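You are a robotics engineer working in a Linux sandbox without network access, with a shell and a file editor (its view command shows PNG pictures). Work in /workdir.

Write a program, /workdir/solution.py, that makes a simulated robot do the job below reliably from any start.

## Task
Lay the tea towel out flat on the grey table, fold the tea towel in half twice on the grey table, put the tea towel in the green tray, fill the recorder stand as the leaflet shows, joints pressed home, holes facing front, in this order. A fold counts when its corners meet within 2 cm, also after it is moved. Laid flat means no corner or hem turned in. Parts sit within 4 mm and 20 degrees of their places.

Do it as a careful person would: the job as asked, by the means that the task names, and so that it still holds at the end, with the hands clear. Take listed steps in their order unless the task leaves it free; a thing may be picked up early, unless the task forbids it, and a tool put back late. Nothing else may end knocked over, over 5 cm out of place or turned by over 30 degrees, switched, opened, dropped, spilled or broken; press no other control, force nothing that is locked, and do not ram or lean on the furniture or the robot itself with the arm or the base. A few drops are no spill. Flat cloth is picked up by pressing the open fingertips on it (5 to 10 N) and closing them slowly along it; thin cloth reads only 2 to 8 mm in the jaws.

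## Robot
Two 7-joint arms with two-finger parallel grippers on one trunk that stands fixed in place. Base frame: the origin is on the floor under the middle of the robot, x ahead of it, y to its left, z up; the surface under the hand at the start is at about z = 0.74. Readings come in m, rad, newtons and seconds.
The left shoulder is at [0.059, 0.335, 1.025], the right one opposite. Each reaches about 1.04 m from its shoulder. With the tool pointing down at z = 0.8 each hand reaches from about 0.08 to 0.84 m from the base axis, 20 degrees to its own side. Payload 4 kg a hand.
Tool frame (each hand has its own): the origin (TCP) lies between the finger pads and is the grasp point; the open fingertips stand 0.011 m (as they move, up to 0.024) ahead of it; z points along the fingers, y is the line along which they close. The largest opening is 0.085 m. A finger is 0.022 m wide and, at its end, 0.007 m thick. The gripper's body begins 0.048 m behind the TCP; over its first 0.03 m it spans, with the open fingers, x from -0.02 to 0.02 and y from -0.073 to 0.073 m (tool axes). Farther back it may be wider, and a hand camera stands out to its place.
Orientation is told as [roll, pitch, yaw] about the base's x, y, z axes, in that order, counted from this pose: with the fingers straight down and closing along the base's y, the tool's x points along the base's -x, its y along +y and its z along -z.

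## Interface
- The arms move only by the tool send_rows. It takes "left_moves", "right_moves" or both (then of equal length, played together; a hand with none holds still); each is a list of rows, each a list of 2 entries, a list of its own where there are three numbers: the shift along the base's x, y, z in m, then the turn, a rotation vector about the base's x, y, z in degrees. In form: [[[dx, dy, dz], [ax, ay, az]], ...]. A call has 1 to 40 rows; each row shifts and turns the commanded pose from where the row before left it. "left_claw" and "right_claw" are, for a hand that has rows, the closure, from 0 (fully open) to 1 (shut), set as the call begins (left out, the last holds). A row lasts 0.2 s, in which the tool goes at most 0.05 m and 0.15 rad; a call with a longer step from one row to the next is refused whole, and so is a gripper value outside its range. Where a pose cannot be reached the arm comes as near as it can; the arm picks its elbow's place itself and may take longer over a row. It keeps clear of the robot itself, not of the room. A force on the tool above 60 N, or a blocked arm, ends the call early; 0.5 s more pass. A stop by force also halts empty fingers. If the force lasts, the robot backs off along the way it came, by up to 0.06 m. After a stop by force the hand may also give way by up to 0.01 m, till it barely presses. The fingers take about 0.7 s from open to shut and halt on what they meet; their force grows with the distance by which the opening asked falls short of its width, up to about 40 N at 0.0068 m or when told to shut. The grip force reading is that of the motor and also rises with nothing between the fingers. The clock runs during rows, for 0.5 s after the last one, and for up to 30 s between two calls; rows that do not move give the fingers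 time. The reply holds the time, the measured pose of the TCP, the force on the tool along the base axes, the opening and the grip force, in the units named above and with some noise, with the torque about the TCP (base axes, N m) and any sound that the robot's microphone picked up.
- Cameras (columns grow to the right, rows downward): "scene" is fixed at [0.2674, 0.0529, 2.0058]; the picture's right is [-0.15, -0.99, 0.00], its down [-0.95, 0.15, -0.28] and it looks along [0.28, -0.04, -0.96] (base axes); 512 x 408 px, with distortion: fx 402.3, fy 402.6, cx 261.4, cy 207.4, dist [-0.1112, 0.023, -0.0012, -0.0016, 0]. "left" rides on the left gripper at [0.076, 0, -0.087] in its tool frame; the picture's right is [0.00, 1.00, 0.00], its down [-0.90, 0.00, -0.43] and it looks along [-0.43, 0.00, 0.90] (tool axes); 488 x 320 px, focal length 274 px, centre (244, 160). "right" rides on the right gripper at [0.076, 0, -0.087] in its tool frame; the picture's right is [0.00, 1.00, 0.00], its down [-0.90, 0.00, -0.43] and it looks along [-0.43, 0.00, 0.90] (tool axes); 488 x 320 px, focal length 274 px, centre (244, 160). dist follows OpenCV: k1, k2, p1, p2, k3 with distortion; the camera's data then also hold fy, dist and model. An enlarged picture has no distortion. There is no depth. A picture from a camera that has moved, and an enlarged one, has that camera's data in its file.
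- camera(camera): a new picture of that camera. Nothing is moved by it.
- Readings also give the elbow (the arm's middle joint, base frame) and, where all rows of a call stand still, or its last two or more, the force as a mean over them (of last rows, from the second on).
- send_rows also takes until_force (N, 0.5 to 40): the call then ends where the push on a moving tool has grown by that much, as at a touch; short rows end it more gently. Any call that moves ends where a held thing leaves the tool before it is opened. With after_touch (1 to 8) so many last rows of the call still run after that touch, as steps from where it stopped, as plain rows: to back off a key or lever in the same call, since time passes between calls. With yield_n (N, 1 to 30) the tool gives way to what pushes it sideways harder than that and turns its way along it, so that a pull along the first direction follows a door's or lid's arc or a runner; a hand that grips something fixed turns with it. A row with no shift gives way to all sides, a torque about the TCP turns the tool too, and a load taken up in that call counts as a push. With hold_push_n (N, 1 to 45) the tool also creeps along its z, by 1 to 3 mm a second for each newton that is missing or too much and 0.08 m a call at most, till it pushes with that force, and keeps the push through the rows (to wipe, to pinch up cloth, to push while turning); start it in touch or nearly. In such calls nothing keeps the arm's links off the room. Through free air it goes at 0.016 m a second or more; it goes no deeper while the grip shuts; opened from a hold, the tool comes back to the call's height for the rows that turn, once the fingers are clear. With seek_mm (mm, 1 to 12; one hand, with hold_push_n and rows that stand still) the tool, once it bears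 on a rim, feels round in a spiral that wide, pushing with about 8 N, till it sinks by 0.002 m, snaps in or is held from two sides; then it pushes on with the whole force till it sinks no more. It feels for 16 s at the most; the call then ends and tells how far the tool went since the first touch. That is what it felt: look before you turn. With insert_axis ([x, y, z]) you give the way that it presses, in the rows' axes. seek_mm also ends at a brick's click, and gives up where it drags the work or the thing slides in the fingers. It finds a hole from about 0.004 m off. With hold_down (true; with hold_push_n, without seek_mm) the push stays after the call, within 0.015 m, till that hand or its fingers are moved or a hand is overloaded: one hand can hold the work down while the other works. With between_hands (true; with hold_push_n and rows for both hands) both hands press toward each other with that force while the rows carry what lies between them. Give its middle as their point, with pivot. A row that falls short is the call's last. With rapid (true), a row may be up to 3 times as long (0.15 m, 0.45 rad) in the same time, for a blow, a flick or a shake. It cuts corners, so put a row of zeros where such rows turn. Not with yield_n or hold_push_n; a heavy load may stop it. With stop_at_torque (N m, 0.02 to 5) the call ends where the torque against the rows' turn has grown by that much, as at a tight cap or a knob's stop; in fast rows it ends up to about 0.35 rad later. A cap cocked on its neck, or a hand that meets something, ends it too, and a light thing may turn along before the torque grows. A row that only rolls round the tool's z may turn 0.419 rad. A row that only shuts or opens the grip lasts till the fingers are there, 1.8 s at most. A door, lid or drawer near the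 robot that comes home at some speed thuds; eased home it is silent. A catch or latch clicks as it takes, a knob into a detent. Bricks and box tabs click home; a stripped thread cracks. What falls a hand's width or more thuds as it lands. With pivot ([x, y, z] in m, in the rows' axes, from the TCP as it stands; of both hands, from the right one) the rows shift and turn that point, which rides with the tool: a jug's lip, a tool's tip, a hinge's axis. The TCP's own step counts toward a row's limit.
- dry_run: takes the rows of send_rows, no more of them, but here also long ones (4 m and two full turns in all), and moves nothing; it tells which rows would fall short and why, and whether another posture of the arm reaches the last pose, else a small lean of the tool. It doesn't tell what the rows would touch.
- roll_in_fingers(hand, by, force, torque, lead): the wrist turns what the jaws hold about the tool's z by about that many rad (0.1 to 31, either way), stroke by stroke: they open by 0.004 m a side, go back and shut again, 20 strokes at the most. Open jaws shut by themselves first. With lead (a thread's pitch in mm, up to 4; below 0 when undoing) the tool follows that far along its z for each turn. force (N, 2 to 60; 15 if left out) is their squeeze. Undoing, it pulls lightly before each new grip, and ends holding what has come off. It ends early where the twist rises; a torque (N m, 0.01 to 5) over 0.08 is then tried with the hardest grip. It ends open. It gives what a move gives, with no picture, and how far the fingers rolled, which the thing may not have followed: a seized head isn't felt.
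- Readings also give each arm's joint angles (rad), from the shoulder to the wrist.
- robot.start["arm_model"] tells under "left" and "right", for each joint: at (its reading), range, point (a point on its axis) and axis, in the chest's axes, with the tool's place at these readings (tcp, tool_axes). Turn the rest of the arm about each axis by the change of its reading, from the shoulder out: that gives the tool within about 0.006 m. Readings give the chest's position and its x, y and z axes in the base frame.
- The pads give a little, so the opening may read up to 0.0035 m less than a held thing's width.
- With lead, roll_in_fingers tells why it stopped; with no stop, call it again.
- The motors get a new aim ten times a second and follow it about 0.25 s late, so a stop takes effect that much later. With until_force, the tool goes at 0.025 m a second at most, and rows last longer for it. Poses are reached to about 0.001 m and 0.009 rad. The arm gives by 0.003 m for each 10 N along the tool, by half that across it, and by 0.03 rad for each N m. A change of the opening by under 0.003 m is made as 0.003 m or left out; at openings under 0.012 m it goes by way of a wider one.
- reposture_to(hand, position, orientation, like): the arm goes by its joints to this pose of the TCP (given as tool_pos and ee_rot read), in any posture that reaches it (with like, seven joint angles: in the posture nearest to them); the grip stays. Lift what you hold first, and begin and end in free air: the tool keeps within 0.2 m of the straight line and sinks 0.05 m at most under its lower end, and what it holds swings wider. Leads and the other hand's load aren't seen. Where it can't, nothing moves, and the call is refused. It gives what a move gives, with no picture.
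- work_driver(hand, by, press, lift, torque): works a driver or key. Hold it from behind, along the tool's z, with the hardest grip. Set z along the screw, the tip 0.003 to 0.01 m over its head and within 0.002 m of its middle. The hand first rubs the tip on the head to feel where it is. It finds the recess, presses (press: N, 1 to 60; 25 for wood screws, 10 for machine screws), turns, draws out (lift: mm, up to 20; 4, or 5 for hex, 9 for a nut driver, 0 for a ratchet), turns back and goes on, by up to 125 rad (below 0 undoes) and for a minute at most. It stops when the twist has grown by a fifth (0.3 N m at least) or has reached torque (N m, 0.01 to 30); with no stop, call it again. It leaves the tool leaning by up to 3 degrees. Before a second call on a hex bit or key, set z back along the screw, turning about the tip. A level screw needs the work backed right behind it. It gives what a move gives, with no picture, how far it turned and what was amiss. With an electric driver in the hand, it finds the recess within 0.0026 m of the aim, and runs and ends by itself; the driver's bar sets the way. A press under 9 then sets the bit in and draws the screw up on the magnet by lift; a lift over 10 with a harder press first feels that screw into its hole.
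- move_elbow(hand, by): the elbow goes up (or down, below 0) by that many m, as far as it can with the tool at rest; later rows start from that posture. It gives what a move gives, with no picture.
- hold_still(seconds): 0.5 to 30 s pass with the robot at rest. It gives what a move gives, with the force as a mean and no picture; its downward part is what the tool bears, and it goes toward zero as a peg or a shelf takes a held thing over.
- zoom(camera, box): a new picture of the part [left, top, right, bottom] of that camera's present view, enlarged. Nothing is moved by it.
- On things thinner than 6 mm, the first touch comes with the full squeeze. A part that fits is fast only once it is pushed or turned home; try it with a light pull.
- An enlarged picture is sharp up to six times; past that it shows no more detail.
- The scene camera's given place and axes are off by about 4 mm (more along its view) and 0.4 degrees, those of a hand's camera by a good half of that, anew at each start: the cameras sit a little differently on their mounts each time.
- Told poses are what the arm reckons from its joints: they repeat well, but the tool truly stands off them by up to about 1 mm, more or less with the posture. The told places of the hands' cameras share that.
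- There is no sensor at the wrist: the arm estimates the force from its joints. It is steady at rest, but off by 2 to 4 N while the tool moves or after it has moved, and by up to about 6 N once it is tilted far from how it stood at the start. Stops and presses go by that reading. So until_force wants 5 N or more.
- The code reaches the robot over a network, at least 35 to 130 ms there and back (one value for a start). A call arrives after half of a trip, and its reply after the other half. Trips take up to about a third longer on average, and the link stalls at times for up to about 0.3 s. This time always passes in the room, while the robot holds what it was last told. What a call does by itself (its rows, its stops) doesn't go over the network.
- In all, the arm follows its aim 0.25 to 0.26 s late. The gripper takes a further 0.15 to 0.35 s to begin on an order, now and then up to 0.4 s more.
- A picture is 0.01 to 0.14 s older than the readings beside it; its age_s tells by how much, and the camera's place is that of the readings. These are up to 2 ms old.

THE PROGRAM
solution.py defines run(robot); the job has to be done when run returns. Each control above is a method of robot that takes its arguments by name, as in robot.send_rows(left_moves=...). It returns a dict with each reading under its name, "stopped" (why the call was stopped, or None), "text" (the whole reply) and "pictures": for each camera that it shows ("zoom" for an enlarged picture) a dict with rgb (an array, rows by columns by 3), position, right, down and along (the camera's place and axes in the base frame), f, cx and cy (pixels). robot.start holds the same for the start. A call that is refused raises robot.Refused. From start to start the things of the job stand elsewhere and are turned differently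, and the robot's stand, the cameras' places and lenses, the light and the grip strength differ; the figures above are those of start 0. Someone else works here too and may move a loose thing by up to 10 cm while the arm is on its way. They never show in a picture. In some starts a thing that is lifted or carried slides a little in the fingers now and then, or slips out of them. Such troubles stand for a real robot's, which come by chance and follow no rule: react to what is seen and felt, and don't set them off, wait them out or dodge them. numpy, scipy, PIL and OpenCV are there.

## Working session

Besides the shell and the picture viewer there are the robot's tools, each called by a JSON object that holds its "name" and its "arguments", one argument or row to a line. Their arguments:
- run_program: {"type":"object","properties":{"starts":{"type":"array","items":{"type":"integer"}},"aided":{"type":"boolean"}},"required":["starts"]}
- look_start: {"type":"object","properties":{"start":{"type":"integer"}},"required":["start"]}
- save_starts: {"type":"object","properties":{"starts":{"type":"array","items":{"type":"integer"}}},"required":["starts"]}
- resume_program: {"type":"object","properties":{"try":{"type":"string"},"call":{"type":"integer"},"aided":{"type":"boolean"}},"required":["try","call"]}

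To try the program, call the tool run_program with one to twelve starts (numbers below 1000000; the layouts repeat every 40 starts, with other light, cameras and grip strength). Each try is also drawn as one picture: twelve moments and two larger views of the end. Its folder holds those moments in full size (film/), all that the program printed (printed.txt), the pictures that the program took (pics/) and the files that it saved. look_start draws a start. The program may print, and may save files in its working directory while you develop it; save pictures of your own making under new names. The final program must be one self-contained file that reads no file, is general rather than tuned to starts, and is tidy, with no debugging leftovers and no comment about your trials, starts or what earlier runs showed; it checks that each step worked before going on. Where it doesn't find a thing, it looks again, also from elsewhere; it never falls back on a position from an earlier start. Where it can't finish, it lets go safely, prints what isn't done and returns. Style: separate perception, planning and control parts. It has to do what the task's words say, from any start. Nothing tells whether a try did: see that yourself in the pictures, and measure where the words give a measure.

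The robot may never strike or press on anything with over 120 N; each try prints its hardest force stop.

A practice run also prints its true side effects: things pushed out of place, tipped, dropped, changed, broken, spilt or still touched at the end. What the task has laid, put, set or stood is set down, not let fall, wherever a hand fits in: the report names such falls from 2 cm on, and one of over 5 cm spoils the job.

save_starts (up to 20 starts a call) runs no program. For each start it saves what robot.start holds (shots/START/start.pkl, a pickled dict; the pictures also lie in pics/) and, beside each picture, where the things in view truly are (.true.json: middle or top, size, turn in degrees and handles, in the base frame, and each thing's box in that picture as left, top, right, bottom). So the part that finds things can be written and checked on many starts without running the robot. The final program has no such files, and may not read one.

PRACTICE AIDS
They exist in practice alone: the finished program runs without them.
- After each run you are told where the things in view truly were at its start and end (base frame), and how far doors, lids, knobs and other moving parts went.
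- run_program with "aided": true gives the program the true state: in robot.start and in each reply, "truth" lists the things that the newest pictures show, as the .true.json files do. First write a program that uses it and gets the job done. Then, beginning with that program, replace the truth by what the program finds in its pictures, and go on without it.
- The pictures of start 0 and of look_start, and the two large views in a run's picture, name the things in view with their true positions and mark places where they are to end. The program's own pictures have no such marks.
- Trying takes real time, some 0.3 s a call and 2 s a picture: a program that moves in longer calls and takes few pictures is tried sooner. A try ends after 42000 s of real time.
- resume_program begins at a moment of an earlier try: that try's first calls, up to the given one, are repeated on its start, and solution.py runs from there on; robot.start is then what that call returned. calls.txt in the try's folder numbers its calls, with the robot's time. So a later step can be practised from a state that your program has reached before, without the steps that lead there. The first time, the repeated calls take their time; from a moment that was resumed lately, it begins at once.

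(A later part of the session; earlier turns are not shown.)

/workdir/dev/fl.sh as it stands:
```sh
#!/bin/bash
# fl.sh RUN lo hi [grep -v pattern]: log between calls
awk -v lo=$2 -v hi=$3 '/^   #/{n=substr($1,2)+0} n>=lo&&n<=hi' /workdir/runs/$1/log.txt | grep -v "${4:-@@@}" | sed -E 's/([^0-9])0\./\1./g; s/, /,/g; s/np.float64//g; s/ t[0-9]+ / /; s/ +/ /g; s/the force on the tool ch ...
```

```bash
cd /workdir && W=220 dev/fl.sh 108_start206 158 260 | head -170
```

```text
 #158 l<[.3836,.2132,1.1506] y180 l26@-0> F[.2,-2.8,-1.2] g.0853 e[-.03,.35,1.44] 
 C [[276,354,7],[287,65,6],[681,81,1],[669,374,1],.751]
SEE area .1134 sides [.2909,.385,.2906,.3904] fault .0048 skew -.0004
TRUE open 1.0 top .751 03 12 01 23 02 13 [393,394,289,293,488,491]
 #160 l<[.4737,.3411,.8464] y272 l0@-88> F[-.5,-1.2,2.9] g.0444 e[.27,.34,1.39] 
 C [[276,354,7],[287,65,6],[681,81,1],[669,374,1],.751]
 #161 r<[.4833,.0863,.8475] y272 l0@2> F[.8,-1.0,1.4] g.0444 e[.32,-.14,1.3] 
 C [[276,354,7],[287,65,6],[681,81,1],[669,374,1],.751]
 #162 l<[.4733,.3419,.7669] y272 l0@92> F[-1.5,-.6,.7] g.0444 e[.32,.34,1.35] r<[.4815,.0854,.7659] y272 l0@-43> F[.4,-1.3,1.1] g.0444 e[.34,-.12,1.26] 
 C [[276,354,7],[287,65,6],[681,81,1],[669,374,1],.751]
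 #163 l<[.4757,.3418,.763] y272 l1@14> F[-.7,-1.0,18.1] g.0435 e[.33,.34,1.35] r<[.4834,.0871,.7634] y272 l0@92> F[-2.5,-3.5,16.6] g.0444 e[.34,-.12,1.26] 16.7 
 C [[286,361,6],[289,69,6],[681,82,1],[667,375,2],.751]
 #164 l<[.4765,.3414,.7646] y272 l1@14> F[.3,-1.4,15.2] g.0336 e[.32,.34,1.35] r<[.4854,.0882,.7644] y272 l1@68> F[.9,-.1,17.2] g.0336 e[.34,-.12,1.26] 16 
 C [[292,360,6],[300,69,5],[675,81,1],[663,374,1],.758]
 #165 l<[.4767,.3417,.7656] y272 l1@14> F[1.5,-.6,16.0] g.0215 e[.32,.34,1.35] r<[.4848,.0882,.7655] y272 l0@62> F[.1,.0,17.2] g.0188 e[.34,-.12,1.26] 16 
 C [[297,362,5],[304,69,5],[670,81,1],[658,375,2],.763]
 #166 l<[.4758,.3412,.766] y272 l1@31> F[-.8,-1.4,16.8] g.0116 e[.32,.34,1.35] r<[.4834,.0879,.7656] y272 l0@33> F[-.3,.7,16.8] g.0087 e[.34,-.12,1.26] 16 
 C [[299,360,5],[308,68,5],[664,79,1],[652,373,2],.766]
 #167 l<[.4731,.3418,.7662] y272 l0@58> F[.3,-.8,1.2] g.0116 e[.32,.34,1.35] r<[.4828,.0863,.7659] y272 l0@2> F[.9,2.1,5.7] g.0081 e[.34,-.12,1.26] 
 C [[298,359,7],[308,68,5],[664,80,1],[651,373,2],.762]
 #168 l<[.4733,.3416,.7663] y272 l0@58> F[.2,-1.2,.4] g.0029 e[.32,.34,1.35] r<[.4831,.0862,.7658] y272 l0@148> F[.2,1.1,5.2] g.0023 e[.34,-.12,1.26] 
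 C [[298,359,6],[307,68,5],[663,80,1],[651,373,1],.762]
 #171 l<[.4728,.3415,.7859] y272 l0@58> F[-3.0,-2.1,.8] g.0029 e[.31,.34,1.36] r<[.4821,.0845,.7833] y272 l0@-178> F[.4,.5,1.5] g.0023 e[.34,-.13,1.27] 
 C [[297,359,6],[306,68,5],[661,81,1],[650,372,2],.777]
 #172 l<[.2239,.3136,.9679] y274 l3@-178> F[.1,-.3,1.1] g.0029 e[-.03,.34,1.44] r<[.2407,.0635,.967] y274 l3@-171> F[2.0,-.8,-.1] g.0023 e[.18,-.21,1.41] 
 C [[199,339,28],[225,50,24],[235,47,20],[213,335,23],.959]
 #173 l<[.2242,.3137,.9679] y274 l3@-178> F[-.1,-.2,1.1] g.0029 e[-.03,.34,1.44] r<[.2406,.0636,.9672] y274 l3@-171> F[1.8,-1.5,.0] g.0023 e[.18,-.21,1.41] 
 C [[216,341,25],[241,51,24],[249,48,21],[230,337,23],.959]
 #174 l<[.4815,.3313,.7923] y274 l0@-53> F[-.7,-.8,-2.2] g.0029 e[.31,.33,1.36] r<[.4987,.0807,.7929] y274 l0@120> F[2.5,-1.3,-.7] g.0023 e[.34,-.13,1.27] 
 C [[309,348,11],[327,56,7],[326,53,2],[305,345,1],.784]
 #175 l<[.4815,.3313,.7922] y274 l0@-53> F[-.7,-.8,-2.1] g.0397 e[.31,.33,1.36] 
 C [[309,348,11],[327,56,7],[326,53,2],[305,345,1],.784]
 #176 l<[.4805,.3318,.8522] y274 l0@-30> F[.0,-1.3,1.2] g.0397 e[.27,.33,1.39] 
 C [[309,348,11],[327,56,7],[326,53,2],[305,345,1],.784]
 #177 r<[.5048,.082,.7713] y274 l0@120> F[.5,-1.1,.3] g.0023 e[.34,-.12,1.26] 
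 C [[309,348,11],[327,56,7],[327,52,2],[305,345,1],.763]
 #178 l<[.409,.3132,.829] y274 l0@-18> F[-.4,-.7,.0] g.0655 e[.24,.32,1.4] 
 C [[309,348,11],[327,56,7],[327,52,2],[305,345,1],.763]
 #179 l<[.4081,.3129,.7616] y274 l0@161> F[-1.5,-.5,.4] g.0655 e[.3,.32,1.37] 
 C [[309,348,11],[327,56,7],[327,52,2],[305,345,1],.763]
 #180 l<[.409,.3128,.7594] y274 l0@116> F[-2.5,-.8,8.1] g.0661 e[.31,.32,1.37] 8 
 C [[309,348,11],[327,56,7],[327,52,2],[306,345,1],.763]
 #181 l<[.4797,.2682,.7596] y184 l0@60> F[-.6,-1.2,6.7] g.0661 e[.34,.36,1.34] r<[.2475,.1707,.7719] y184 l0@49> F[1.1,-.1,-.4] g.0023 e[.14,-.02,1.3] 
 C [[512,370,10],[220,342,5],[216,342,0],[509,373,1],.763]
 #182 l<[.4782,.2674,.8167] y184 l0@94> F[1.0,-3.9,1.1] g.0655 e[.3,.37,1.36] 
 C [[512,370,10],[220,342,5],[216,342,0],[509,373,1],.764]
 #183 l<[.3749,.3106,1.0484] y270 l10@91> F[-1.5,-1.8,-.2] g.0853 e[.09,.34,1.44] 
 C [[512,370,10],[220,342,5],[216,342,0],[509,373,1],.764]
NOTE ledge [[272,4],[-24,-4],[-25,-194],[271,-190]] CALLS 184
SEE area .0562 sides [.1947,.2998,.1904,.2859] fault .0226 skew -.0117
TRUE open .49 top .764 03 12 01 23 02 13 [9,6,293,294,297,290]
 #185 l<[.2226,.3583,.8294] y184 l60@-86> F[2.0,-.1,-1.1] g.0725 e[.18,.63,1.3] 
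 C [[512,370,10],[220,342,5],[216,342,0],[509,373,1],.763]
 #186 l<[.2213,.3599,.781] y183 l57@-85> F[.4,-.3,3.8] g.0725 e[.18,.65,1.26] the force on the tool passed its limit at 73 N (t
 C [[512,370,10],[220,342,5],[216,342,0],[509,373,1],.764]
 #188 l<[.2306,.3198,.7873] y184 l61@-86> F[-.2,-1.8,-1.5] g.0699 e[.2,.66,1.24] 
 C [[511,370,10],[228,318,8],[224,320,8],[508,373,1],.768]
 #190 l<[.2299,.3306,.7832] y184 l60@-86> F[-1.0,-1.5,.4] g.0539 e[.2,.66,1.25] 
 C [[511,370,10],[228,323,10],[223,326,9],[508,373,1],.765]
 #191 l<[.229,.337,.7768] y184 l60@-86> F[.5,-1.4,.1] g.0368 e[.2,.66,1.24] 
 C [[511,370,10],[228,323,10],[223,326,9],[508,373,1],.765]
 #192 l<[.2277,.3404,.771] y184 l60@-86> F[.5,-1.2,1.4] g.022 e[.2,.67,1.23] 
 C [[511,370,10],[227,321,10],[222,323,9],[508,373,1],.765]
 #193 l<[.2277,.345,.7656] y184 l60@-86> F[1.1,-3.7,.4] g.0099 e[.2,.67,1.23] 
 C [[511,370,10],[227,322,10],[222,325,9],[508,373,1],.764]
 #194 l<[.2291,.3471,.7622] y184 l60@-86> F[.7,-1.7,2.6] g.0 e[.2,.67,1.23] 
 C [[511,370,10],[229,323,10],[223,325,9],[508,373,1],.764]
 #196 l<[.2285,.3444,.7667] y184 l60@-86> F[-.1,-1.1,.3] g.0159 e[.2,.67,1.23] 
 C [[511,370,10],[228,324,7],[222,327,5],[508,373,1],.764]
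 #197 l<[.228,.369,.7752] y184 l59@-86> F[1.8,-3.1,.3] g.0159 e[.19,.66,1.24] 
 C [[511,370,11],[225,335,5],[220,338,4],[508,373,1],.764]
 #198 l<[.2228,.4374,.8162] y184 l59@-86> F[.4,-.8,-2.8] g.0159 e[.17,.64,1.28] 
 C [[511,370,11],[225,335,5],[220,338,4],[508,373,1],.764]
 #199 l<[.2249,.4387,.8171] y263 l5@-88> F[-.8,-.1,-.5] g.0159 e[.03,.66,1.29] 
 C [[511,370,11],[225,335,5],[220,338,4],[508,373,1],.763]
 elbow left -1.503 -1.1273 .0199 dev .014 1.9
 elbow left -1.115 -.7515 .3578 dev .0125 1.0
 elbow left -1.059 -.3758 .8111 dev .0263 .8
 elbow left -1.059 -.0 1.2028 dev .0445 .7
 #204 l<[.2252,.4385,1.0099] y263 l5@-88> F[-1.7,-1.2,-.1] g.0853 e[-.08,.44,1.41] 
 C [[511,370,11],[225,335,5],[220,338,4],[508,373,1],.763]
 elbow left -2.107 -1.6856 .4194 dev .0281 .9
 elbow left -2.105 -1.2642 .5542 dev .0418 4.3
 elbow left -.71 -.8428 .2356 dev .0323 .9
 elbow left -.66 -.4214 .1804 dev .0334 2.0
 elbow left -.325 .0 .1651 dev .032 1.5
 #210 l<[.3559,.3257,1.0487] y269 l9@91> F[-1.2,-2.0,.7] g.0853 e[.06,.34,1.45] 
 C [[511,370,11],[225,335,5],[220,338,4],[508,373,1],.764]
 elbow left -.714 -.357 .355 dev .0003 1.7
 elbow left -.712 -.0 .442 dev .0008 2.5
 #213 l<[.3745,.3086,1.0489] y270 l11@91> F[-.9,-2.5,1.3] g.0853 e[.09,.34,1.44] 
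 C [[511,370,11],[225,335,5],[220,338,4],[508,373,1],.764]
NOTE ledge [[272,5],[-25,-6],[-26,-195],[270,-191]] CALLS 214
SEE area .0558 sides [.1959,.2983,.1895,.2849] fault .0231 skew -.0065
TRUE open .49 top .764 03 12 01 23 02 13 [10,5,288,290,292,285]
 #215 l<[.2211,.3576,.8288] y184 l61@-86> F[1.1,.3,-.3] g.0725 e[.16,.64,1.29] 
 C [[511,370,11],[225,335,5],[220,338,4],[508,373,1],.764]
 #216 l<[.2216,.358,.7803] y183 l56@-85> F[-1.8,1.3,6.7] g.0728 e[.17,.66,1.26] the force on the tool passed its limit at 71 N (t
 C [[511,370,11],[225,336,5],[220,338,4],[508,373,1],.763]
 #218 l<[.2313,.3149,.788] y184 l61@-86> F[.9,-.9,.3] g.0696 e[.18,.67,1.24] 
 C [[511,370,10],[231,315,8],[226,317,8],[508,373,1],.769]
 #220 l<[.2286,.3251,.7829] y184 l60@-86> F[1.8,-1.9,.9] g.0536 e[.18,.67,1.24] 
 C [[511,370,10],[231,318,13],[225,319,10],[508,373,1],.766]
 #221 l<[.2293,.3314,.7763] y184 l60@-86> F[2.2,-2.7,-.8] g.0368 e[.18,.68,1.24] 
 C [[511,370,10],[231,319,12],[226,320,10],[508,373,1],.766]
 #222 l<[.2294,.3361,.771] y184 l60@-86> F[.1,-1.6,1.4] g.0215 e[.18,.68,1.23] 
 C [[511,370,10],[230,318,13],[226,320,10],[508,373,1],.766]
 #223 l<[.229,.3401,.7662] y184 l60@-86> F[.9,-.9,1.6] g.0096 e[.18,.68,1.23] 
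 C [[511,370,10],[230,319,13],[226,321,10],[508,373,1],.765]
 #224 l<[.2288,.3419,.7625] y184 l60@-86> F[-1.0,-.3,4.0] g.0009 e[.17,.68,1.22] 
 C [[511,370,10],[230,322,10],[226,321,9],[508,373,1],.765]
 #226 l<[.2287,.3381,.7667] y184 l60@-86> F[-.1,-.9,-1.5] g.0157 e[.18,.68,1.22] 
 C [[511,370,10],[229,320,11],[226,320,8],[508,373,1],.765]
 #227 l<[.2268,.3642,.7753] y184 l60@-86> F[1.7,-2.6,-.9] g.0159 e[.17,.68,1.24] 
 C [[511,370,11],[224,340,8],[221,336,1],[508,373,1],.764]
 #228 l<[.2216,.4333,.8166] y184 l60@-86> F[.6,-1.2,-.6] g.0159 e[.14,.66,1.28] 
 C [[511,370,11],[224,340,8],[221,336,1],[508,373,1],.764]
 #229 l<[.2233,.4334,.8165] y261 l6@-89> F[-1.2,-2.2,.7] g.0159 e[.03,.66,1.28] 
 C [[511,370,11],[224,340,8],[221,336,1],[508,373,1],.764]
 elbow left -1.503 -1.1273 .0225 dev .0144 1.9
 elbow left -1.133 -.7515 .3926 dev .014 1.0
 elbow left -1.068 -.3758 .8573 dev .0279 .7
 elbow left -1.068 -.0 1.2432 dev .0464 .8
 #234 l<[.2233,.4332,1.0096] y261 l6@-89> F[-.4,-1.2,.4] g.0853 e[-.08,.45,1.4] 
 C [[511,370,11],[224,340,8],[221,336,1],[508,373,1],.763]
 elbow left -2.098 -1.6784 .4126 dev .0283 .9
 elbow left -2.091 -1.2588 .6168 dev .0413 4.4
 elbow left -.642 -.8392 .2243 dev .0315 .7
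 elbow left -.644 -.4196 .1756 dev .0329 2.1
 elbow left -.264 .0 .1625 dev .0313 1.4
 #240 l<[.3547,.3251,1.0483] y269 l9@90> F[-.4,-2.0,.4] g.0853 e[.06,.34,1.45] 
 C [[511,370,11],[224,340,8],[221,336,1],[508,373,1],.764]
 elbow left -.691 -.3455 .3455 dev .0003 1.8
 elbow left -.691 -.0 .691 dev .0006 2.4
 #243 l<[.3735,.3089,1.0486] y270 l11@90> F[-1.0,-.9,2.2] g.0853 e[.09,.35,1.44] 
 C [[511,370,11],[224,340,8],[221,336,1],[508,373,1],.764]
NOTE ledge [[271,5],[-25,-5],[-26,-196],[270,-191]] CALLS 244
SEE area .056 sides [.1954,.2976,.1909,.2851] fault .0234 skew -.0064
TRUE open .5 top .764 03 12 01 23 02 13 [10,8,288,289,292,285]
 #245 l<[.4776,.2694,.8284] y184 l0@161> F[-1.6,-2.1,.3] g.0664 e[.32,.45,1.33] 
 C [[511,370,11],[224,340,8],[221,336,1],[508,373,1],.764]
 #246 l<[.4773,.268,.7613] y184 l0@-86> F[.2,-2.8,-.6] g.0664 e[.36,.44,1.3] 
 C [[511,370,10],[224,340,8],[221,336,1],[508,373,1],.763]
 #247 l<[.4776,.2677,.7597] y184 l0@-12> F[-.6,-2.6,9.9] g.0664 e[.36,.44,1.3] 8 
 C [[511,369,11],[224,340,8],[221,336,1],[508,372,1],.764]
 #248 l<[.4733,.271,.7596] y184 l0@-41> F[1.6,-3.4,9.7] g.0664 e[.35,.44,1.3] r<[.2419,.1744,.7721] y184 l0@49> F[1.9,-2.3,.3] g.0023 e[.13,-.02,1.3] 
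 C [[507,372,11],[220,345,6],[217,341,-1],[504,375,1],.764]
 #249 l<[.4711,.2727,.8152] y184 l0@121> F[.0,-1.3,-.3] g.0661 e[.32,.45,1.33] 
 C [[505,373,11],[219,345,5],[216,342,-2],[502,376,1],.764]
 elbow left -.848 -.424 .018 dev .0113 1.8
 elbow left -.442 -.0 .0116 dev .0104 1.9
 #252 l<[.3668,.3151,1.0481] y270 l10@89> F[-.5,-1.5,2.1] g.0847 e[.07,.33,1.44] 
 C [[505,373,11],[219,345,5],[216,342,-2],[502,376,1],.764]
NOTE ledge [[266,8],[-30,0],[-32,-191],[265,-188]] CALLS 253
SEE area .0558 sides [.1958,.2954,.1911,.2849] fault .0236 skew -.0053
TRUE open .49 top .764 03 12 01 23 02 13 [10,8,287,288,290,284]
 #254 l<[.222,.3626,.8296] y184 l60@-86> F[.9,-2.0,.4] g.0719 e[.27,.58,1.29] 
 C [[505,373,11],[219,345,5],[216,342,-2],[502,376,1],.764]
 #255 l<[.2214,.3636,.7804] y184 l56@-85> F[.1,-.8,1.4] g.0719 e[.28,.6,1.25] the force on the tool passed its limit at 76 N (t
 C [[505,373,11],[219,345,5],[216,342,-2],[502,376,1],.764]
 #257 l<[.231,.3167,.7879] y184 l61@-86> F[2.0,-.8,-1.3] g.0696 e[.3,.6,1.24] 
 C [[505,373,11],[228,319,17],[225,319,8],[502,376,1],.765]
 #259 l<[.2288,.3263,.7826] y184 l60@-86> F[.7,-.8,-.5] g.0545 e[.3,.6,1.24] 
 C [[505,373,11],[226,323,16],[223,322,8],[502,376,1],.764]
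 #260 l<[.2283,.3327,.777] y184 l60@-86> F[.4,-1.9,.6] g.0377 e[.3,.61,1.23] 
 C [[505,373,11],[226,322,17],[223,322,9],[502,376,1],.764]
```

```bash
cd /workdir && cat src/60_cloth.py
```

```text
FINGERTIP = 0.022
TOUCH_Z = TABLE_Z + 0.029
PINCH_OPENING = 0.052
CORNER_INSET = 0.047
HEM_INSET = 0.035
CREASE_INSET = {'left': 0.022, 'right': 0.013}
CREASE_OPENING = 0.044
RIDGE = 0.014
SCOOP_OPENING = 0.072
SCOOP_LEAN = 60
NIP_OPENING = 0.036
DRAG_OPENING = 0.066
TIP_INSET = 0.018
HEM_MARGIN = 0.028
OFF_EDGE = 0.022
ELBOW_ROOM = 0.25
TOUCHING = TOUCH_Z - TABLE_Z - FINGERTIP


@dataclass(eq=False)
class Stack:
    """The folded towel: how far it may jut out over the table's edge, and how deep its corners are gripped there."""
    size: np.ndarray
    layers: int
    overhang: float
    depth: float


HALF, QUARTER = Stack(HALF_SIZE, 2, 0.022, 0.019), Stack(QUARTER_SIZE, 4, 0.025, 0.025)


def towel_lane(scene):
    """The frame, on the table's front edge, of a strip beside the stand and the leaflet that takes the open towel."""
    table = scene.table
    things = ((scene.stand, STAND_SIZE), (scene.leaflet, LEAFLET_SIZE + 0.02), (scene.board, BOARD_SIZE + 0.08))
    free_from = max(table.local(frame.corners(size))[:, 1].max() for frame, size in things)
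    spare = table.local(tray_berth(table).origin)[1] - TRAY_SIZE[1] / 2 - TOWEL_SIZE[1] - free_from
    for margin in np.minimum((0.07, 0.055, 0.04), spare / 2):
        lane = Frame(table.world([-TABLE_SIZE[0] / 2, free_from + margin + TOWEL_SIZE[1] / 2]), table.angle)
        if length(lane.world(TOWEL_SIZE * [1, -0.42]) - SHOULDER['right'][:2]) < 0.77:
            break
    return lane


def tray_berth(table):
    """Where the tray waits, at the table's left end, while the towel needs the room."""
    x, y = (TABLE_SIZE - TRAY_SIZE - [0.07, 0.03]) / 2
    return Frame(table.world([np.clip(0.73 - table.world([0, y])[0], -x, x), y]), table.angle)


def tray_slide(frames):
    """Poses of the left hand on the tray's left rim, all with one lean, for the tray in each of the frames."""
    for lean in sorted(range(-30, 45, 2), key=abs):
        poses = [Pose(at_height(frame.world([0, TRAY_SIZE[1] / 2 - 0.0015]), TRAY_RIM_Z + 0.007), frame.angle + 180,
                      lean * heading(frame.angle)) for frame in frames]
        if all(in_reach('left', pose) and in_reach('left', pose.backed(0.05)) for pose in poses):
            return poses
    raise Trouble('the tray is out of reach')


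def arm_balls(hand, pose, opening):
    """Balls that fill the forearm and the hand, save the fingertips."""
    balls = hand_balls(opening)
    return np.concatenate([placed(balls[balls[:, 2] < -0.01], pose), forearm_balls(hand, pose)])


def room_for(hand, pose, opening, obstacles):
    """The clearance of the arm in the pose and on the way down to it."""
    balls = arm_balls(hand, pose, opening)
    return clearance(np.concatenate([balls, balls - 0.07 * np.r_[pose.axes[:, 2], 0]]), obstacles)


def room_between(leg, opening):
    left, right = (arm_balls(hand, leg[hand], opening) for hand in HANDS)
    return float((np.linalg.norm(left[:, None, :3] - right[:, :3], axis=2) - left[:, 3:] - right[:, 3]).min())


def beside(left, right):
    """The left hand's pose, moved aside as far as the right arm needs to come and go."""
    return left.shifted([0, max(0, ELBOW_ROOM - (left.p[1] - right.p[1]))])


def pinch_pose(hand, place, yaw, obstacles=(), near_lean=0):
    """A pose with both fingertips on the table, either side of the place; None if there is none."""
    for more in sorted(range(-44, 45, 2), key=abs):
        pose = Pose(at_height(place, TOUCH_Z), yaw, (near_lean + more) * heading(yaw))
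        if in_reach(hand, pose) and room_for(hand, pose, PINCH_OPENING, obstacles) > 0.008:
            return pose
    return None


def tip_pose(hand, point, yaw, obstacles=(), ways=(0,), near_lean=0):
    """A pose with the shut fingertips at the point, leaned no more than need be; None if there is none."""
    outward = bearing(np.asarray(point) - SHOULDER[hand])
    for lean, way in itertools.product(sorted(range(-50, 71, 2), key=abs), ways):
        pose = Pose(point, yaw, lean * heading(outward + way) + near_lean * heading(yaw)).backed(FINGERTIP)
        if in_reach(hand, pose) and (not obstacles or room_for(hand, pose, 0, obstacles) > 0.01):
            return pose
    return None


def hem_line(lane):
    """How far along the lane a hem may lie for the hands to stand nearly upright on its corners."""
    return next((x for x in np.arange(0.38, 0.28, -0.01) if length(lane.world([x, -0.12]) - SHOULDER['right'][:2]) < 0.73), 0.28)


@dataclass(eq=False)
class Grip:
    """A pinch at the towel's edge: the pose, the way into the cloth, and that way, the yaw and the lean in the lane."""
    pose: Pose
    inward: float
    laid_inward: float
    laid_yaw: float
    lean: float

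    @property
    def place(self):
        """Where the fingertips meet."""
        return self.pose.backed(-FINGERTIP).p[:2] + PINCH_OPENING / 2 * heading(self.inward)


def edge_grip(hand, corner, laid_inward, laid_yaw, obstacles):
    inset, lean = (HEM_INSET, 20) if corner.sharp is None else (CORNER_INSET, 0)
    pose = pinch_pose(hand, corner.tip + inset * heading(corner.inward), laid_yaw + wrap(corner.inward - laid_inward), obstacles, lean)
    return pose and Grip(pose, corner.inward, laid_inward, laid_yaw, lean)


@dataclass(eq=False)
class Hem:
    """Two tips of the towel, by the hand that takes each; `facing` is 1 for a far hem and -1 for a near one."""
    corners: dict
    facing: int
    merit: float
    whole: bool

    @property
    def span(self):
        return length(self.corners['left'].tip - self.corners['right'].tip)

    @property
    def surer(self):
        """The hand whose tip is more likely a true corner."""
        return max(HANDS, key=lambda hand: self.corners[hand].sharp - 0.1 * SIDE[hand])

    @property
    def frame(self):
        """The middle between the tips, facing away from the robot."""
        left, right = (self.corners[hand].tip for hand in HANDS)
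        return Frame((left + right) / 2, wrap(bearing(left - right) - 90))

    def is_pleated(self):
        return self.span < 0.275 and sum(corner.sharp for corner in self.corners.values()) > 1.1

    def place_on(self, lane):
        """How far along the lane it lies, and how far askew."""
        return lane.local(self.frame.origin)[0], wrap(self.frame.angle - lane.angle)

    def ends_open(self, towel, lane):
        """Whether it is the end of a towel that lies more or less open along the lane."""
        return towel.openness > 0.5 and abs(self.place_on(lane)[1]) < 30

    def lies_ready(self, towel, lane):
        return self.ends_open(towel, lane) and self.place_on(lane)[0] < hem_line(lane) + 0.07

    def diagonal(self, hand):
        """The way into the cloth from a corner of the straight hem, in its frame."""
        return -SIDE[hand] * (90 + 45 * self.facing)

    def home(self, lane):
        """Its frame when the towel lies open on the lane."""
        return Frame(lane.world([HEM_MARGIN + TOWEL_SIZE[0] * (self.facing > 0), 0]), lane.angle)

    def has_room(self, goal):
        """Whether drawing the hem to the goal takes it away from the rest of the towel."""
        if self.whole:
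            return self.facing * goal.local(self.frame.origin)[0] < 0.06
        x, y = goal.local(self.corners[self.surer].tip)
        return self.facing * x < 0.04 and SIDE[self.surer] * y + self.facing * x < 0.02

    def making_room(self, goal, centre, turn):
        """Where the towel's centre has to go, as it is turned, for the hem to have room."""
        point, place = (self.frame.origin, [0, 0]) if self.whole else (self.corners[self.surer].tip, [-0.05 * self.facing, 0])
        return goal.world(place) - Frame(np.zeros(2), turn).world(point - centre)

    def grips(self, towel, obstacles):
        """Pinches along the corners' diagonals, or on the hem short of a corner that is hidden; None if there is no room."""
        grips = {}
        for hand, corner in self.corners.items():
            if self.whole or hand == self.surer:
                grips[hand] = edge_grip(hand, corner, self.diagonal(hand), 180 - 45 * self.facing * SIDE[hand], obstacles)
            else:
                place = towel.along_hem(self.corners[self.surer], -SIDE[hand] * self.facing)
                grips[hand] = edge_grip(hand, place, 90 + 90 * self.facing, 180 + 90 * SIDE[hand], obstacles)
        if None in grips.values():
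            return None
        shut = {hand: grip.pose.shifted(PINCH_OPENING / 2 * heading(grip.inward)) for hand, grip in grips.items()}
        return grips if room_between(shut, 0) > 0.003 else None

    def straightening(self, goal, obstacles):
        """Legs for fingertips that press on the sure corners and draw the hem straight near the goal; None if there are none."""
        goals = (Frame(goal.world([0, aside]), goal.angle) for aside in (0, -0.02, 0.02))
        return next(filter(None, (self.drawing(goal, obstacles) for goal in goals)), None)

    def drawing(self, goal, obstacles):
        start, ways = self.frame, {}
        for hand in HANDS if self.whole else [self.surer]:
            corner, inward = self.corners[hand], self.diagonal(hand)
            inset, turn = TIP_INSET + min(corner.height, 0.02) / 2, np.clip(wrap(start.angle + inward - corner.inward), -50, 50)
            ways[hand] = np.linspace((*start.local(corner.tip + inset * heading(corner.inward)), 180 - turn),
                                     (*([0, SIDE[hand] * TOWEL_SIZE[1] / 2] + inset * heading(inward)), 180), 5)
        legs = []
        for i, (*place, angle) in enumerate(np.linspace((*start.origin, start.angle), (*goal.origin, goal.angle), 5)):
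            legs.append({hand: tip_pose(hand, at_height(Frame(np.array(place), angle).world(way[i, :2]), TABLE_Z + TOUCHING),
                                        angle + way[i, 2], obstacles, (0, -30, 30)) for hand, way in ways.items()})
        return None if any(None in leg.values() or (self.whole and room_between(leg, 0) < 0.03) for leg in legs) else legs

    def stroking(self, hand, obstacles):
        """Legs for an upright fingertip that strokes its end of the hem outward while the other holds it; None if there are none."""
        def pose(own, out):
            place = self.frame.world([-0.013 * self.facing, SIDE[own] * out])
            return tip_pose(own, at_height(place, TABLE_Z + TOUCHING), self.frame.angle + 180 + 90 * SIDE[own], obstacles, (0, -30, 30))

        held = np.clip(self.span / 2 - 0.022, 0.056, 0.08)
        legs = [{OTHER[hand]: pose(OTHER[hand], held), hand: pose(hand, 0.056)}, {hand: pose(hand, TOWEL_SIZE[1] - self.span / 2)}]
        return legs if all(own and length(own.lean) < 13 for leg in legs for own in leg.values()) else None


def short_hems(towel, lane):
    """The likeliest far hem and near hem on the table, by the way they face."""
    hems = []
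    for first, last, merit, whole in towel.hems:
        hem = Hem({'left': last, 'right': first}, 1, merit + 2 * whole, whole)
        if abs(wrap(hem.frame.angle - lane.angle - 15)) > 90:
            hem = replace(hem, corners={'left': first, 'right': last}, facing=-1)
        if lane.local([first.tip, last.tip])[:, 0].max() > 0.008:
            hems.append(replace(hem, merit=hem.merit - (abs(wrap(hem.frame.angle - lane.angle - 25)) > 80)))
    return {hem.facing: hem for hem in sorted(hems, key=lambda hem: hem.merit)}


def any_corner(towel, lane, obstacles):
    """A grip on the most corner-like tip that a hand can pinch and carry, by that hand."""
    corners = sorted(towel.corners().values(), key=lambda corner: -corner.sharp)
    for corner, hand, laid_yaw in itertools.product(corners, HANDS, (90, 270)):
        grips = {hand: edge_grip(hand, corner, 180, laid_yaw, obstacles)}
        if grips[hand] and laying(grips, 1, lane):
            return grips
    raise Trouble('no corner of the towel can be reached')


def ironing(sheet, corner, obstacles, height=0.001, sweep=0.06):
    """Legs for fingertips that go out along a corner's diagonal, just clear of the cloth; None if there are none."""
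    hand, tip = HANDS[corner // 2], sheet.corners[corner]
    inward = bearing(unit(sheet.corners[[corner - 1, corner - 3]] - tip).sum(0))
    poses = [tip_pose(hand, at_height(tip + inset * heading(inward), TABLE_Z + TOUCHING), 180 + wrap(inward + 90, 90), obstacles,
                      (0, -30, 30)) for inset in (sweep, 0.004)]
    return None if None in poses else [{hand: pose.shifted(UP * (height + 0.011 * heading(length(pose.lean))[1]))} for pose in poses]


def squaring(towel, obstacles):
    """Legs for two fingertips that stretch the shorter diagonal, farther than it springs back; None if there are none."""
    skew = towel.skew()
    left, right = towel.sheet().corners[[1, 3] if skew > 0 else [0, 2]]
    along, legs = unit(left - right), []
    for inset in (0.045, 0.045 - 0.35 * (abs(skew) + 0.01)):
        legs.append({hand: tip_pose(hand, at_height(corner - SIDE[hand] * inset * along, TABLE_Z + TOUCHING), 180, obstacles,
                                    (0, -30, 30)) for hand, corner in zip(HANDS, (left, right))})
    return None if any(None in leg.values() for leg in legs) else legs


def dragging(start, goal, turn, obstacles):
    """Legs for one open hand that presses on cloth, slides it to the goal and turns it; None if there are none."""
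    options = []
    for hand, yaw in itertools.product(HANDS, range(60, 301, 30)):
        way = np.linspace((*start, yaw - turn / 2), (*goal, yaw + turn / 2), 5)
        poses = [pinch_pose(hand, row[:2], row[2], obstacles) for row in way]
        if None not in poses:
            effort = max(length(pose.lean) for pose in poses) + abs(yaw - 180) / 30 + 5 * (hand == 'right')
            options.append((effort, [{hand: pose} for pose in poses]))
    return min(options, key=lambda option: option[0])[1] if options else None


def holding(frame, height, grips, obstacles):
    """Poses on a frame's y axis, tipped about it no more than need be; `grips` holds each hand's y, yaw and lean along y."""
    for pitch in sorted(range(-36, 37, 3), key=abs) if height > TOUCHING else [0]:
        leg = {}
        for hand, (y, yaw, lean) in grips.items():
            pose = Pose(at_height(frame.world([0, y]), TABLE_Z + FINGERTIP + height), frame.angle + yaw, lean * frame.axes[1])
            leg[hand] = Pose.of(pose.p, turned(at_height(frame.axes[1], 0.0), pitch) @ pose.axes, pose.yaw)
        if all(in_reach(*item) for item in leg.items()) and (len(leg) == 1 or room_between(leg, DRAG_OPENING) > 0.02) \
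                and all(room_for(*item, DRAG_OPENING, obstacles) > 0.012 for item in leg.items()):
            return leg
    return None


def folding(sheet, lane, obstacles):
    """Legs that take up the ends of the middle line, let the halves hang, and draw them onto the lane over the table's edge."""
    crease, hang = sheet.frame, HALF_SIZE[0] - RIDGE
    inward = -0.07 * crease.axes[0] * (crease.origin[0] > 0.5)
    across = np.linspace((*(crease.origin + inward), crease.angle), (*lane.world([-OFF_EDGE, 0]), lane.angle), 5)
    end = max(hang + 0.04, 0.49 - lane.origin[0])
    way = [(-OFF_EDGE, 0.014), (end - 0.01, 0.012), (end, 0.03)]
    stations = [(crease, TOUCHING), (crease, 0.05), *((Frame(row[:2], row[2]), hang + 0.025) for row in across),
                *((Frame(lane.world([x, 0]), lane.angle), height) for x, height in way)]
    for right_lean, left_lean, left_yaw in itertools.product((0, 8, 16), (0, -8, 8), (270, 90)):
        legs = []
        for frame, height in stations:
            left, right = (sheet.size[1] / 2 - CREASE_INSET[hand] - 0.002 * (height > TOUCHING) for hand in HANDS)
            legs.append(holding(frame, height, {'left': (left, left_yaw, left_lean), 'right': (-right, 270, right_lean)}, obstacles))
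        if None not in legs:
            return legs
    raise Trouble('the middle of the towel is out of reach')


def side_pose(hand, frame, point, roll=0, lean=45, opening=0):
    """A hand that leans in from its own side of a frame, with its lower fingertip at a point: x, y and height.

    It leans farther than asked where its wrist would come too near the shoulder.
    """
    for more in range(16):
        pose = Pose(at_height(frame.world(point[:2]), TABLE_Z + point[2]), frame.angle + 180 + SIDE[hand] * roll,
                    -SIDE[hand] * (lean + more) * frame.axes[1])
        pose = pose.shifted(pose.axes @ [0, SIDE[hand] * opening / 2, -finger_reach(opening)])
        if wrist_span(hand, pose) > 0.285:
            break
    return pose


def ledge(table, from_y):
    """The first place, going left along the table's front edge, at which the left hand can get under a corner that juts out."""
    for y in np.linspace(from_y, 0.32, 16):
        frame = Frame(table.world([-TABLE_SIZE[0] / 2, y]), table.angle)
        if length(side_pose('left', frame, (-QUARTER.overhang, -0.015, 0)).lean) < 48.5:
            break
    return frame


def at_ledge(edge, stack):
    """The middle of a folded towel whose near left corner juts out at the ledge."""
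    return edge.world(stack.size[::-1] * [0.5, -0.5] - [stack.overhang, 0])


def scooping(edge, depth):
    """Poses that lift an overhanging corner on the lower finger, and poses by opening that shut the upper finger on it.

    The cloth clings to the finger, which would bunch it up by going far in over the table.
    """
    held = (-0.015, -depth, 0.009)
    way = [(-0.02, y, height) for y, height in ((0.018, 0.05), (0.018, -0.031), (0.003 - depth, -0.031), (0.003 - depth, 0.004))]
    return ([side_pose('left', edge, point, 0, SCOOP_LEAN, SCOOP_OPENING) for point in way + [held]],
            {opening: side_pose('left', edge, held, 0, SCOOP_LEAN, opening) for opening in (0.054, 0.037, 0.022, 0.01, 0)})


def turning(half, goal, holder, obstacles):
    """Legs that slide the halved towel round, the left hand pressing on it and the right one, at `holder`, gripping its crease."""
    legs = []
    for *origin, angle in np.linspace((*half.origin, half.angle), (*goal.origin, goal.angle), 7):
        frame = Frame(np.array(origin), angle)
        right = Pose.of(at_height(frame.world(half.local(holder.p)), holder.p[2]), turned(UP, angle - half.angle) @ holder.axes)
        legs.append({'left': pinch_pose('left', frame.world([0, 0.105]), angle + 270, obstacles), 'right': right})
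    if any(leg['left'] is None for leg in legs):
        raise Trouble('the halved towel cannot be turned')
    return legs


def flipping(edge, tips, ends):
    """Legs that turn the near end of the towel over onto the far one; the fingertips go from `tips` to the x in `ends`."""
    way = [(0.07, 0.035, 40, 52, 5), (0.28, 0.083, 75, 62, 18), (0.54, 0.122, 100, 65, 26), (0.78, 0.096, 130, 60, 32),
           (0.91, 0.052, 158, 50, 37), (0.96, 0.02, 176, 45, 40), (1, 0.018, 178, 45, 40)]
    legs = []
    for part, height, roll, *leans in way:
        outward = 0.004 * part - 0.001 - 0.008 * heading(roll)[1]
        legs.append({hand: side_pose(hand, edge, (x + part * (ends[hand] - x), y + SIDE[hand] * outward, height), roll, lean)
                     for (hand, (x, y)), lean in zip(tips.items(), leans)})
    return legs


def pitched(hand, pose):
    """The pose, tipped about the edge of its fingertips no more than the arm needs."""
    for pitch in sorted(range(-70, 71, 2), key=abs):
        option = Pose.of(pose.backed(-FINGERTIP).p, pose.axes @ turned([1, 0, 0], pitch), pose.yaw).backed(FINGERTIP)
        wrist = option.backed(WRIST_TO_TCP).p - SHOULDER[hand]
        if length(wrist) < 0.7 and forearm_to(wrist) @ option.axes[:, 2] > -0.2:
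            return option
    raise Trouble('the tray is out of reach')


def nipping(edge, corner):
    """The right hand's pose astride the overhanging end of the second crease, and by how much that end juts out too far."""
    x, y = edge.local(corner) + [0.026, 0.016]
    return Pose(at_height(edge.world([max(x, 0.002) - NIP_OPENING / 2, y]), TOUCH_Z + 0.003), edge.angle + 90), max(-0.002 - x, 0)


def stowing(edge, tips, shift):
    """Legs that lift the folded towel by its hems, held at `tips`, till it hangs, and lay it down again `shift` away.

    The left hand lies nearly level while the towel hangs, or it would twist the corners.
    """
    way = [(0, 0.02, 0.05, 25, 54), (0, 0.09, 0.14, 60, 72), (0, 0.16, 0.19, 80, 78), (0, 0.18, 0.245, 85, 80),
           (1, 0.205, 0.245, 85, 80), (1, 0.21, 0.2, 85, 80), (1, 0.125, 0.17, 70, 77), (1, 0.065, 0.13, 55, 72),
           (1, 0.022, 0.075, 30, 56), (1, -0.004, 0.025, 0, 33)]
    legs = []
    for part, ahead, height, roll, lean in way:
        left, right = (tips[hand] + part * shift + [ahead, 0] for hand in HANDS)
        behind = (right[0] - left[0]) * heading(-roll)
        poses = {'left': side_pose('left', edge, (*left, height), roll, lean),
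                 'right': Pose(at_height(edge.world([left[0] + behind[0], right[1]]), TABLE_Z + height + behind[1]),
                               edge.angle + 90).backed(FINGERTIP)}
        legs.append({hand: pitched(hand, pose) for hand, pose in poses.items()})
    return legs


def laying(grips, facing, lane):
    """Legs that lift the grips until the towel hangs free, and lay it the way that the hem faces; None if there are none.

    Where a part of the hem hangs loose beyond a grip, the hands drift the other way, so that it trails. They touch
    down going backward, or the tips that hang from the fingers would be swept under.
    """
    places = [grip.place for grip in grips.values()]
    width = length(places[0] - places[-1])
    drift = sum(SIDE[hand] * (width / 2 - 0.1) for hand, grip in grips.items() if grip.lean)

    def pose(hand, lean, x, height):
        place = lane.world([x, SIDE[hand] * width / 2 + drift * max(1 - height / 0.13, -1)])
        yaw = lane.angle + grips[hand].laid_yaw
        return tip_pose(hand, at_height(place, TABLE_Z + height), yaw, near_lean=lean) if height else pinch_pose(hand, place, yaw, (), lean)

    if facing > 0:
        x = hem_line(lane) - 0.05
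        way = [(x - 0.06, 0.22), (x - 0.12, 0.4), (-OFF_EDGE, 0.4), *np.linspace((-OFF_EDGE, 0.27), (x - 0.08, 0.05), 4),
               (x + 0.018, 0.04), (x, 0)]
    else:
        way = [(0.16, 0.22), (0.3, 0.4), (0.52, 0.38), *np.linspace((0.45, 0.31), (0.18, 0.05), 4), (0.092, 0.04), (0.11, 0)]
    for apart in (0, 4, 8, 12, 18):
        leans = {hand: grip.lean - apart * SIDE[hand] * np.sign(heading(grip.laid_yaw)[1]) for hand, grip in grips.items()}
        legs = [{hand: pose(hand, lean, *station) for hand, lean in leans.items()} for station in way]
        if all(None not in leg.values() and (len(leg) == 1 or room_between(leg, 0) > 0) for leg in legs):
            return legs
    return None
```

```bash
cd /workdir && grep -n "passed its limit" runs/108_start206/log.txt | cut -c1-420; grep -n "passed its limit" runs/108_start2*/log.txt | cut -c1-60 | awk -F: '{print $1}' | sort | uniq -c; ls runs/108_start206/pics | sed -n 1,200p | tr '\n' ' '; head -30 runs/108_start206/log.txt | cut -c1-300
```

```text
336:   #186 t427 l<[0.2213, 0.3599, 0.781] y183 l57@-85> F[0.4, -0.3, 3.8] g0.0725 e[0.18, 0.65, 1.26]   the force on the tool passed its limit at 73 N (t
380:   #216 t480 l<[0.2216, 0.358, 0.7803] y183 l56@-85> F[-1.8, 1.3, 6.7] g0.0728 e[0.17, 0.66, 1.26]   the force on the tool passed its limit at 71 N (t
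441:   #255 t550 l<[0.2214, 0.3636, 0.7804] y184 l56@-85> F[0.1, -0.8, 1.4] g0.0719 e[0.28, 0.6, 1.25]   the force on the tool passed its limit at 76 N (t
516:   #299 t654 l<[0.2226, 0.3636, 0.7813] y183 l56@-85> F[-0.3, 0.1, 2.9] g0.0728 e[0.26, 0.61, 1.26]   the force on the tool passed its limit at 78 N (t
560:   #329 t708 l<[0.2218, 0.357, 0.7807] y183 l56@-85> F[-1.7, 0.0, 4.8] g0.0728 e[0.25, 0.62, 1.26]   the force on the tool passed its limit at 75 N (t
604:   #359 t762 l<[0.2219, 0.3504, 0.7768] y184 l54@-85> F[0.6, -0.6, 2.2] g0.0728 e[0.25, 0.62, 1.27]   the force on the tool passed its limit at 75 N (t
      6 runs/108_start206/log.txt
000_left.json 000_left.png 000_right.json 000_right.png 000_scene.json 000_scene.png 010_left.json 010_left.png 011_right.json 011_right.png 021_left.json 021_left.png 022_right.json 022_right.png 025_left.json 025_left.png 026_right.json 026_right.png 028_left.json 028_left.png 029_right.json 029_right.png 034_left.json 034_left.png 045_left.json 045_left.png 047_zoom.json 047_zoom.png 050_zoom.json 050_zoom.png 063_zoom.json 063_zoom.png 065_zoom.json 065_zoom.png 083_scene.json 083_scene.png 084_zoom.json 084_zoom.png 099_zoom.json 099_zoom.png 101_zoom.json 101_zoom.png 112_zoom.json 112_zoom.png 114_zoom.json 114_zoom.png 130_scene.json 130_scene.png 131_zoom.json 131_zoom.png 145_zoom.json 145_zoom.png 147_zoom.json 147_zoom.png 149_zoom.json 149_zoom.png 160_zoom.json 160_zoom.png 165_zoom.json 165_zoom.png 176_zoom.json 176_zoom.png 184_zoom.json 184_zoom.png 194_zoom.json 194_zoom.png 205_zoom.json 205_zoom.png 206_zoom.json 206_zoom.png 222_zoom.json 222_zoom.png 225_zoom.json 225_zoom.png 227_zoom.json 227_zoom.png 234_zoom.json 234_zoom.png 254_zoom.json 254_zoom.png 257_zoom.json 257_zoom.png 259_zoom.json 259_zoom.png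 266_zoom.json 266_zoom.png 286_zoom.json 286_zoom.png 296_zoom.json 296_zoom.png 299_zoom.json 299_zoom.png 301_zoom.json 301_zoom.png 307_zoom.json 307_zoom.png 309_zoom.json 309_zoom.png 310_zoom.json 310_zoom.png 321_zoom.json 321_zoom.png 332_left.json 332_left.png 341_left.json 341_left.png 343_zoom.json 343_zoom.png 346_zoom.json 346_zoom.png 348_zoom.json 348_zoom.png 354_zoom.json 354_zoom.png 374_zoom.json 374_zoom.png 377_zoom.json 377_zoom.png 379_zoom.json 379_zoom.png 386_zoom.json 386_zoom.png 406_zoom.json 406_zoom.png 409_zoom.json 409_zoom.png 411_zoom.json 411_zoom.png 417_zoom.json 417_zoom.png 425_zoom.json 425_zoom.png 432_scene.json 432_scene.png 433_zoom.json 433_zoom.png 441_right.json 441_right.png 443_right.json 443_right.png 445_right.json 445_right.png 447_right.json 447_right.png 450_zoom.json 450_zoom.png 452_zoom.json 452_zoom.png 454_zoom.json 454_zoom.png 460_zoom.json 460_zoom.png 462_right.json 462_right.png 463_zoom.json 463_zoom.png 470_zoom.json 470_zoom.png 472_zoom.json 472_zoom.png 480_zoom.json 480_zoom.png 482_zoom.json 482_zoom.png 485_zoom.json 485_zoom.png 487_zoom.json 487_zoom.png 490_zoom.json 490_zoom.png 492_zoom.json 492_zoom.png 499_zoom.json 499_zoom.png 501_right.json 501_right.png 502_zoom.json 502_zoom.png 507_zoom.json 507_zoom.png 509_zoom.json 509_zoom.png 512_zoom.json 512_zoom.png 517_zoom.json 517_zoom.png 519_zoom.json 519_zoom.png 523_zoom.json 523_zoom.png 525_zoom.json 525_zoom.png 531_zoom.json 531_zoom.png 533_right.json 533_right.png 534_zoom.json 534_zoom.png 540_zoom.json 540_zoom.png    elbow left -0.508 -0.254 0.041 dev 0.0019 1.3
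   elbow left -0.295 -0.0 0.045 dev 0.0027 1.5
   elbow right -1.286 -0.8573 0.0119 dev 0.0066 1.8
   elbow right -0.852 -0.4287 0.0143 dev 0.0055 1.8
   elbow right -0.443 0.0 0.0107 dev 0.0052 1.9
   #6 t9 l<[0.5323, 0.1042, 1.1007] y0 l0@-90> F[-1.6, -1.5, -0.6] g0.0853 e[0.26, 0.25, 1.39] r<[0.4781, -0.2587, 1.1002] y360 l0@0> F[-0.4, 0.5, 0.4] g0.0853 e[0.17, -0.32, 1.43]  
   #7 t12 l<[0.5834, 0.2352, 1.0964] y80 l5@-102> F[-1.5, -1.8, 0.1] g0.0853 e[0.28, 0.28, 1.38] r<[0.5838, -0.2345, 1.0963] y280 l6@101> F[-0.5, -0.5, -0.5] g0.0853 e[0.28, -0.28, 1.38]  
   #10 t16 l<[0.578, 0.2349, 1.1019] y218 l1@-102> F[-3.0, -1.6, 0.7] g0.0853 e[0.27, 0.22, 1.37] r<[0.5785, -0.2348, 1.1046] y142 l2@104> F[0.3, 0.4, -0.7] g0.0853 e[0.27, -0.22, 1.37]  
   elbow right 0.744 0.372 0.009 dev 0.0031 1.9
   elbow right 0.363 -0.0 0.005 dev 0.0032 1.6
   #13 t21 l<[0.5771, 0.2354, 1.1023] y226 l1@-98> F[-1.7, -1.2, -0.8] g0.0853 e[0.27, 0.21, 1.37] r<[0.5777, -0.2349, 1.1057] y134 l1@100> F[1.0, -0.5, -0.9] g0.0853 e[0.27, -0.3, 1.39]  
   elbow left 0.792 0.396 0.017 dev 0.0037 1.8
   elbow left 0.379 0.0 0.028 dev 0.0043 1.7
   #16 t26 l<[0.5754, 0.2356, 1.1043] y280 l1@100> F[-1.4, -1.4, -0.8] g0.0853 e[0.26, 0.27, 1.39] r<[0.5762, -0.2352, 1.1082] y80 l1@-83> F[0.8, -0.5, -0.3] g0.0853 e[0.26, -0.27, 1.39]  
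   #19 t30 l<[0.6486, 0.2801, 1.1289] y180 l25@-1> F[-1.4, -1.9, -1.9] g0.0853 e[0.2, 0.33, 1.42] r<[0.648, -0.2803, 1.1292] y180 l25@0> F[0.3, 0.3, 0.2] g0.0853 e[0.2, -0.33, 1.42]  
   #22 t32 l<[0.4185, 0.2801, 1.1284] y180 l26@1> F[0.2, -2.8, -0.1] g0.0853 e[-0.02, 0.34, 1.44] r<[0.4184, -0.279, 1.1283] y180 l26@0> F[2.8, 0.1, -0.3] g0.0853 e[-0.02, -0.34, 1.44]  
mount [-14.1829, -1.5572, -3.0645, -0.0525, -1.3408, -0.3626] 307 55 686
mount [-0.9037, -1.8523, 2.4096, -0.1939, -0.037, 0.1032] 316 93 828
leaflet score 3.0463
stand score 1.1991
board score 1.2202
survey Frame(origin=array([0.58178658, 0.09192908]), angle=np.float64(4.0)) [Frame(origin=array([0.47140401, 0.41530872]), angle=np.float64(12.003481044590298)), Frame(origin=array([ 0.82045549, -0.20653138]), angle=6.0), Frame(origin=array([ 0.42908541, -0.11121767]), angle=9.0), Frame(origin=array
   #25 t46 l<[0.4185, 0.2801, 1.1286] y180 l26@1> F[0.2, -2.9, -0.1] g0.0403 e[-0.02, 0.34, 1.44] r<[0.4188, -0.2793, 1.1277] y180 l26@0> F[1.7, 0.4, -1.2] g0.0397 e[-0.02, -0.34, 1.44]  
      C [[448, 62, 10], [489, 136, 1], [679, 182, 1], [456, 230, 1], 0.8]
   #26 t48 r<[0.4203, -0.3703, 1.0999] y180 l0@-154> F[0.9, -1.3, 0.7] g0.0397 e[0.11, -0.34, 1.44]  
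      C [[448, 62, 10], [489, 136, 1], [679, 182, 1], [456, 230, 1], 0.8]
   #27 t50 l<[0.4409, 0.4164, 1.1089] y180 l25@-1> F[-0.3, -0.7, 0.6] g0.0853 e[0.01, 0.33, 1.44]  
      C [[448, 62, 10], [489, 136, 1], [679, 182, 1], [456, 230, 1], 0.8]
tray Frame(origin=array([0.47204186, 0.41726144]), angle=np.float64(12.321847627399542)) [0.471, 0.419, 0.755]
   #29 t56 l<[0.4438, 0.5248, 0.826] y193 l4@15> F[0.1, -1.9, 0.8] g0.0304 e[0.27, 0.4, 1.38]  
```

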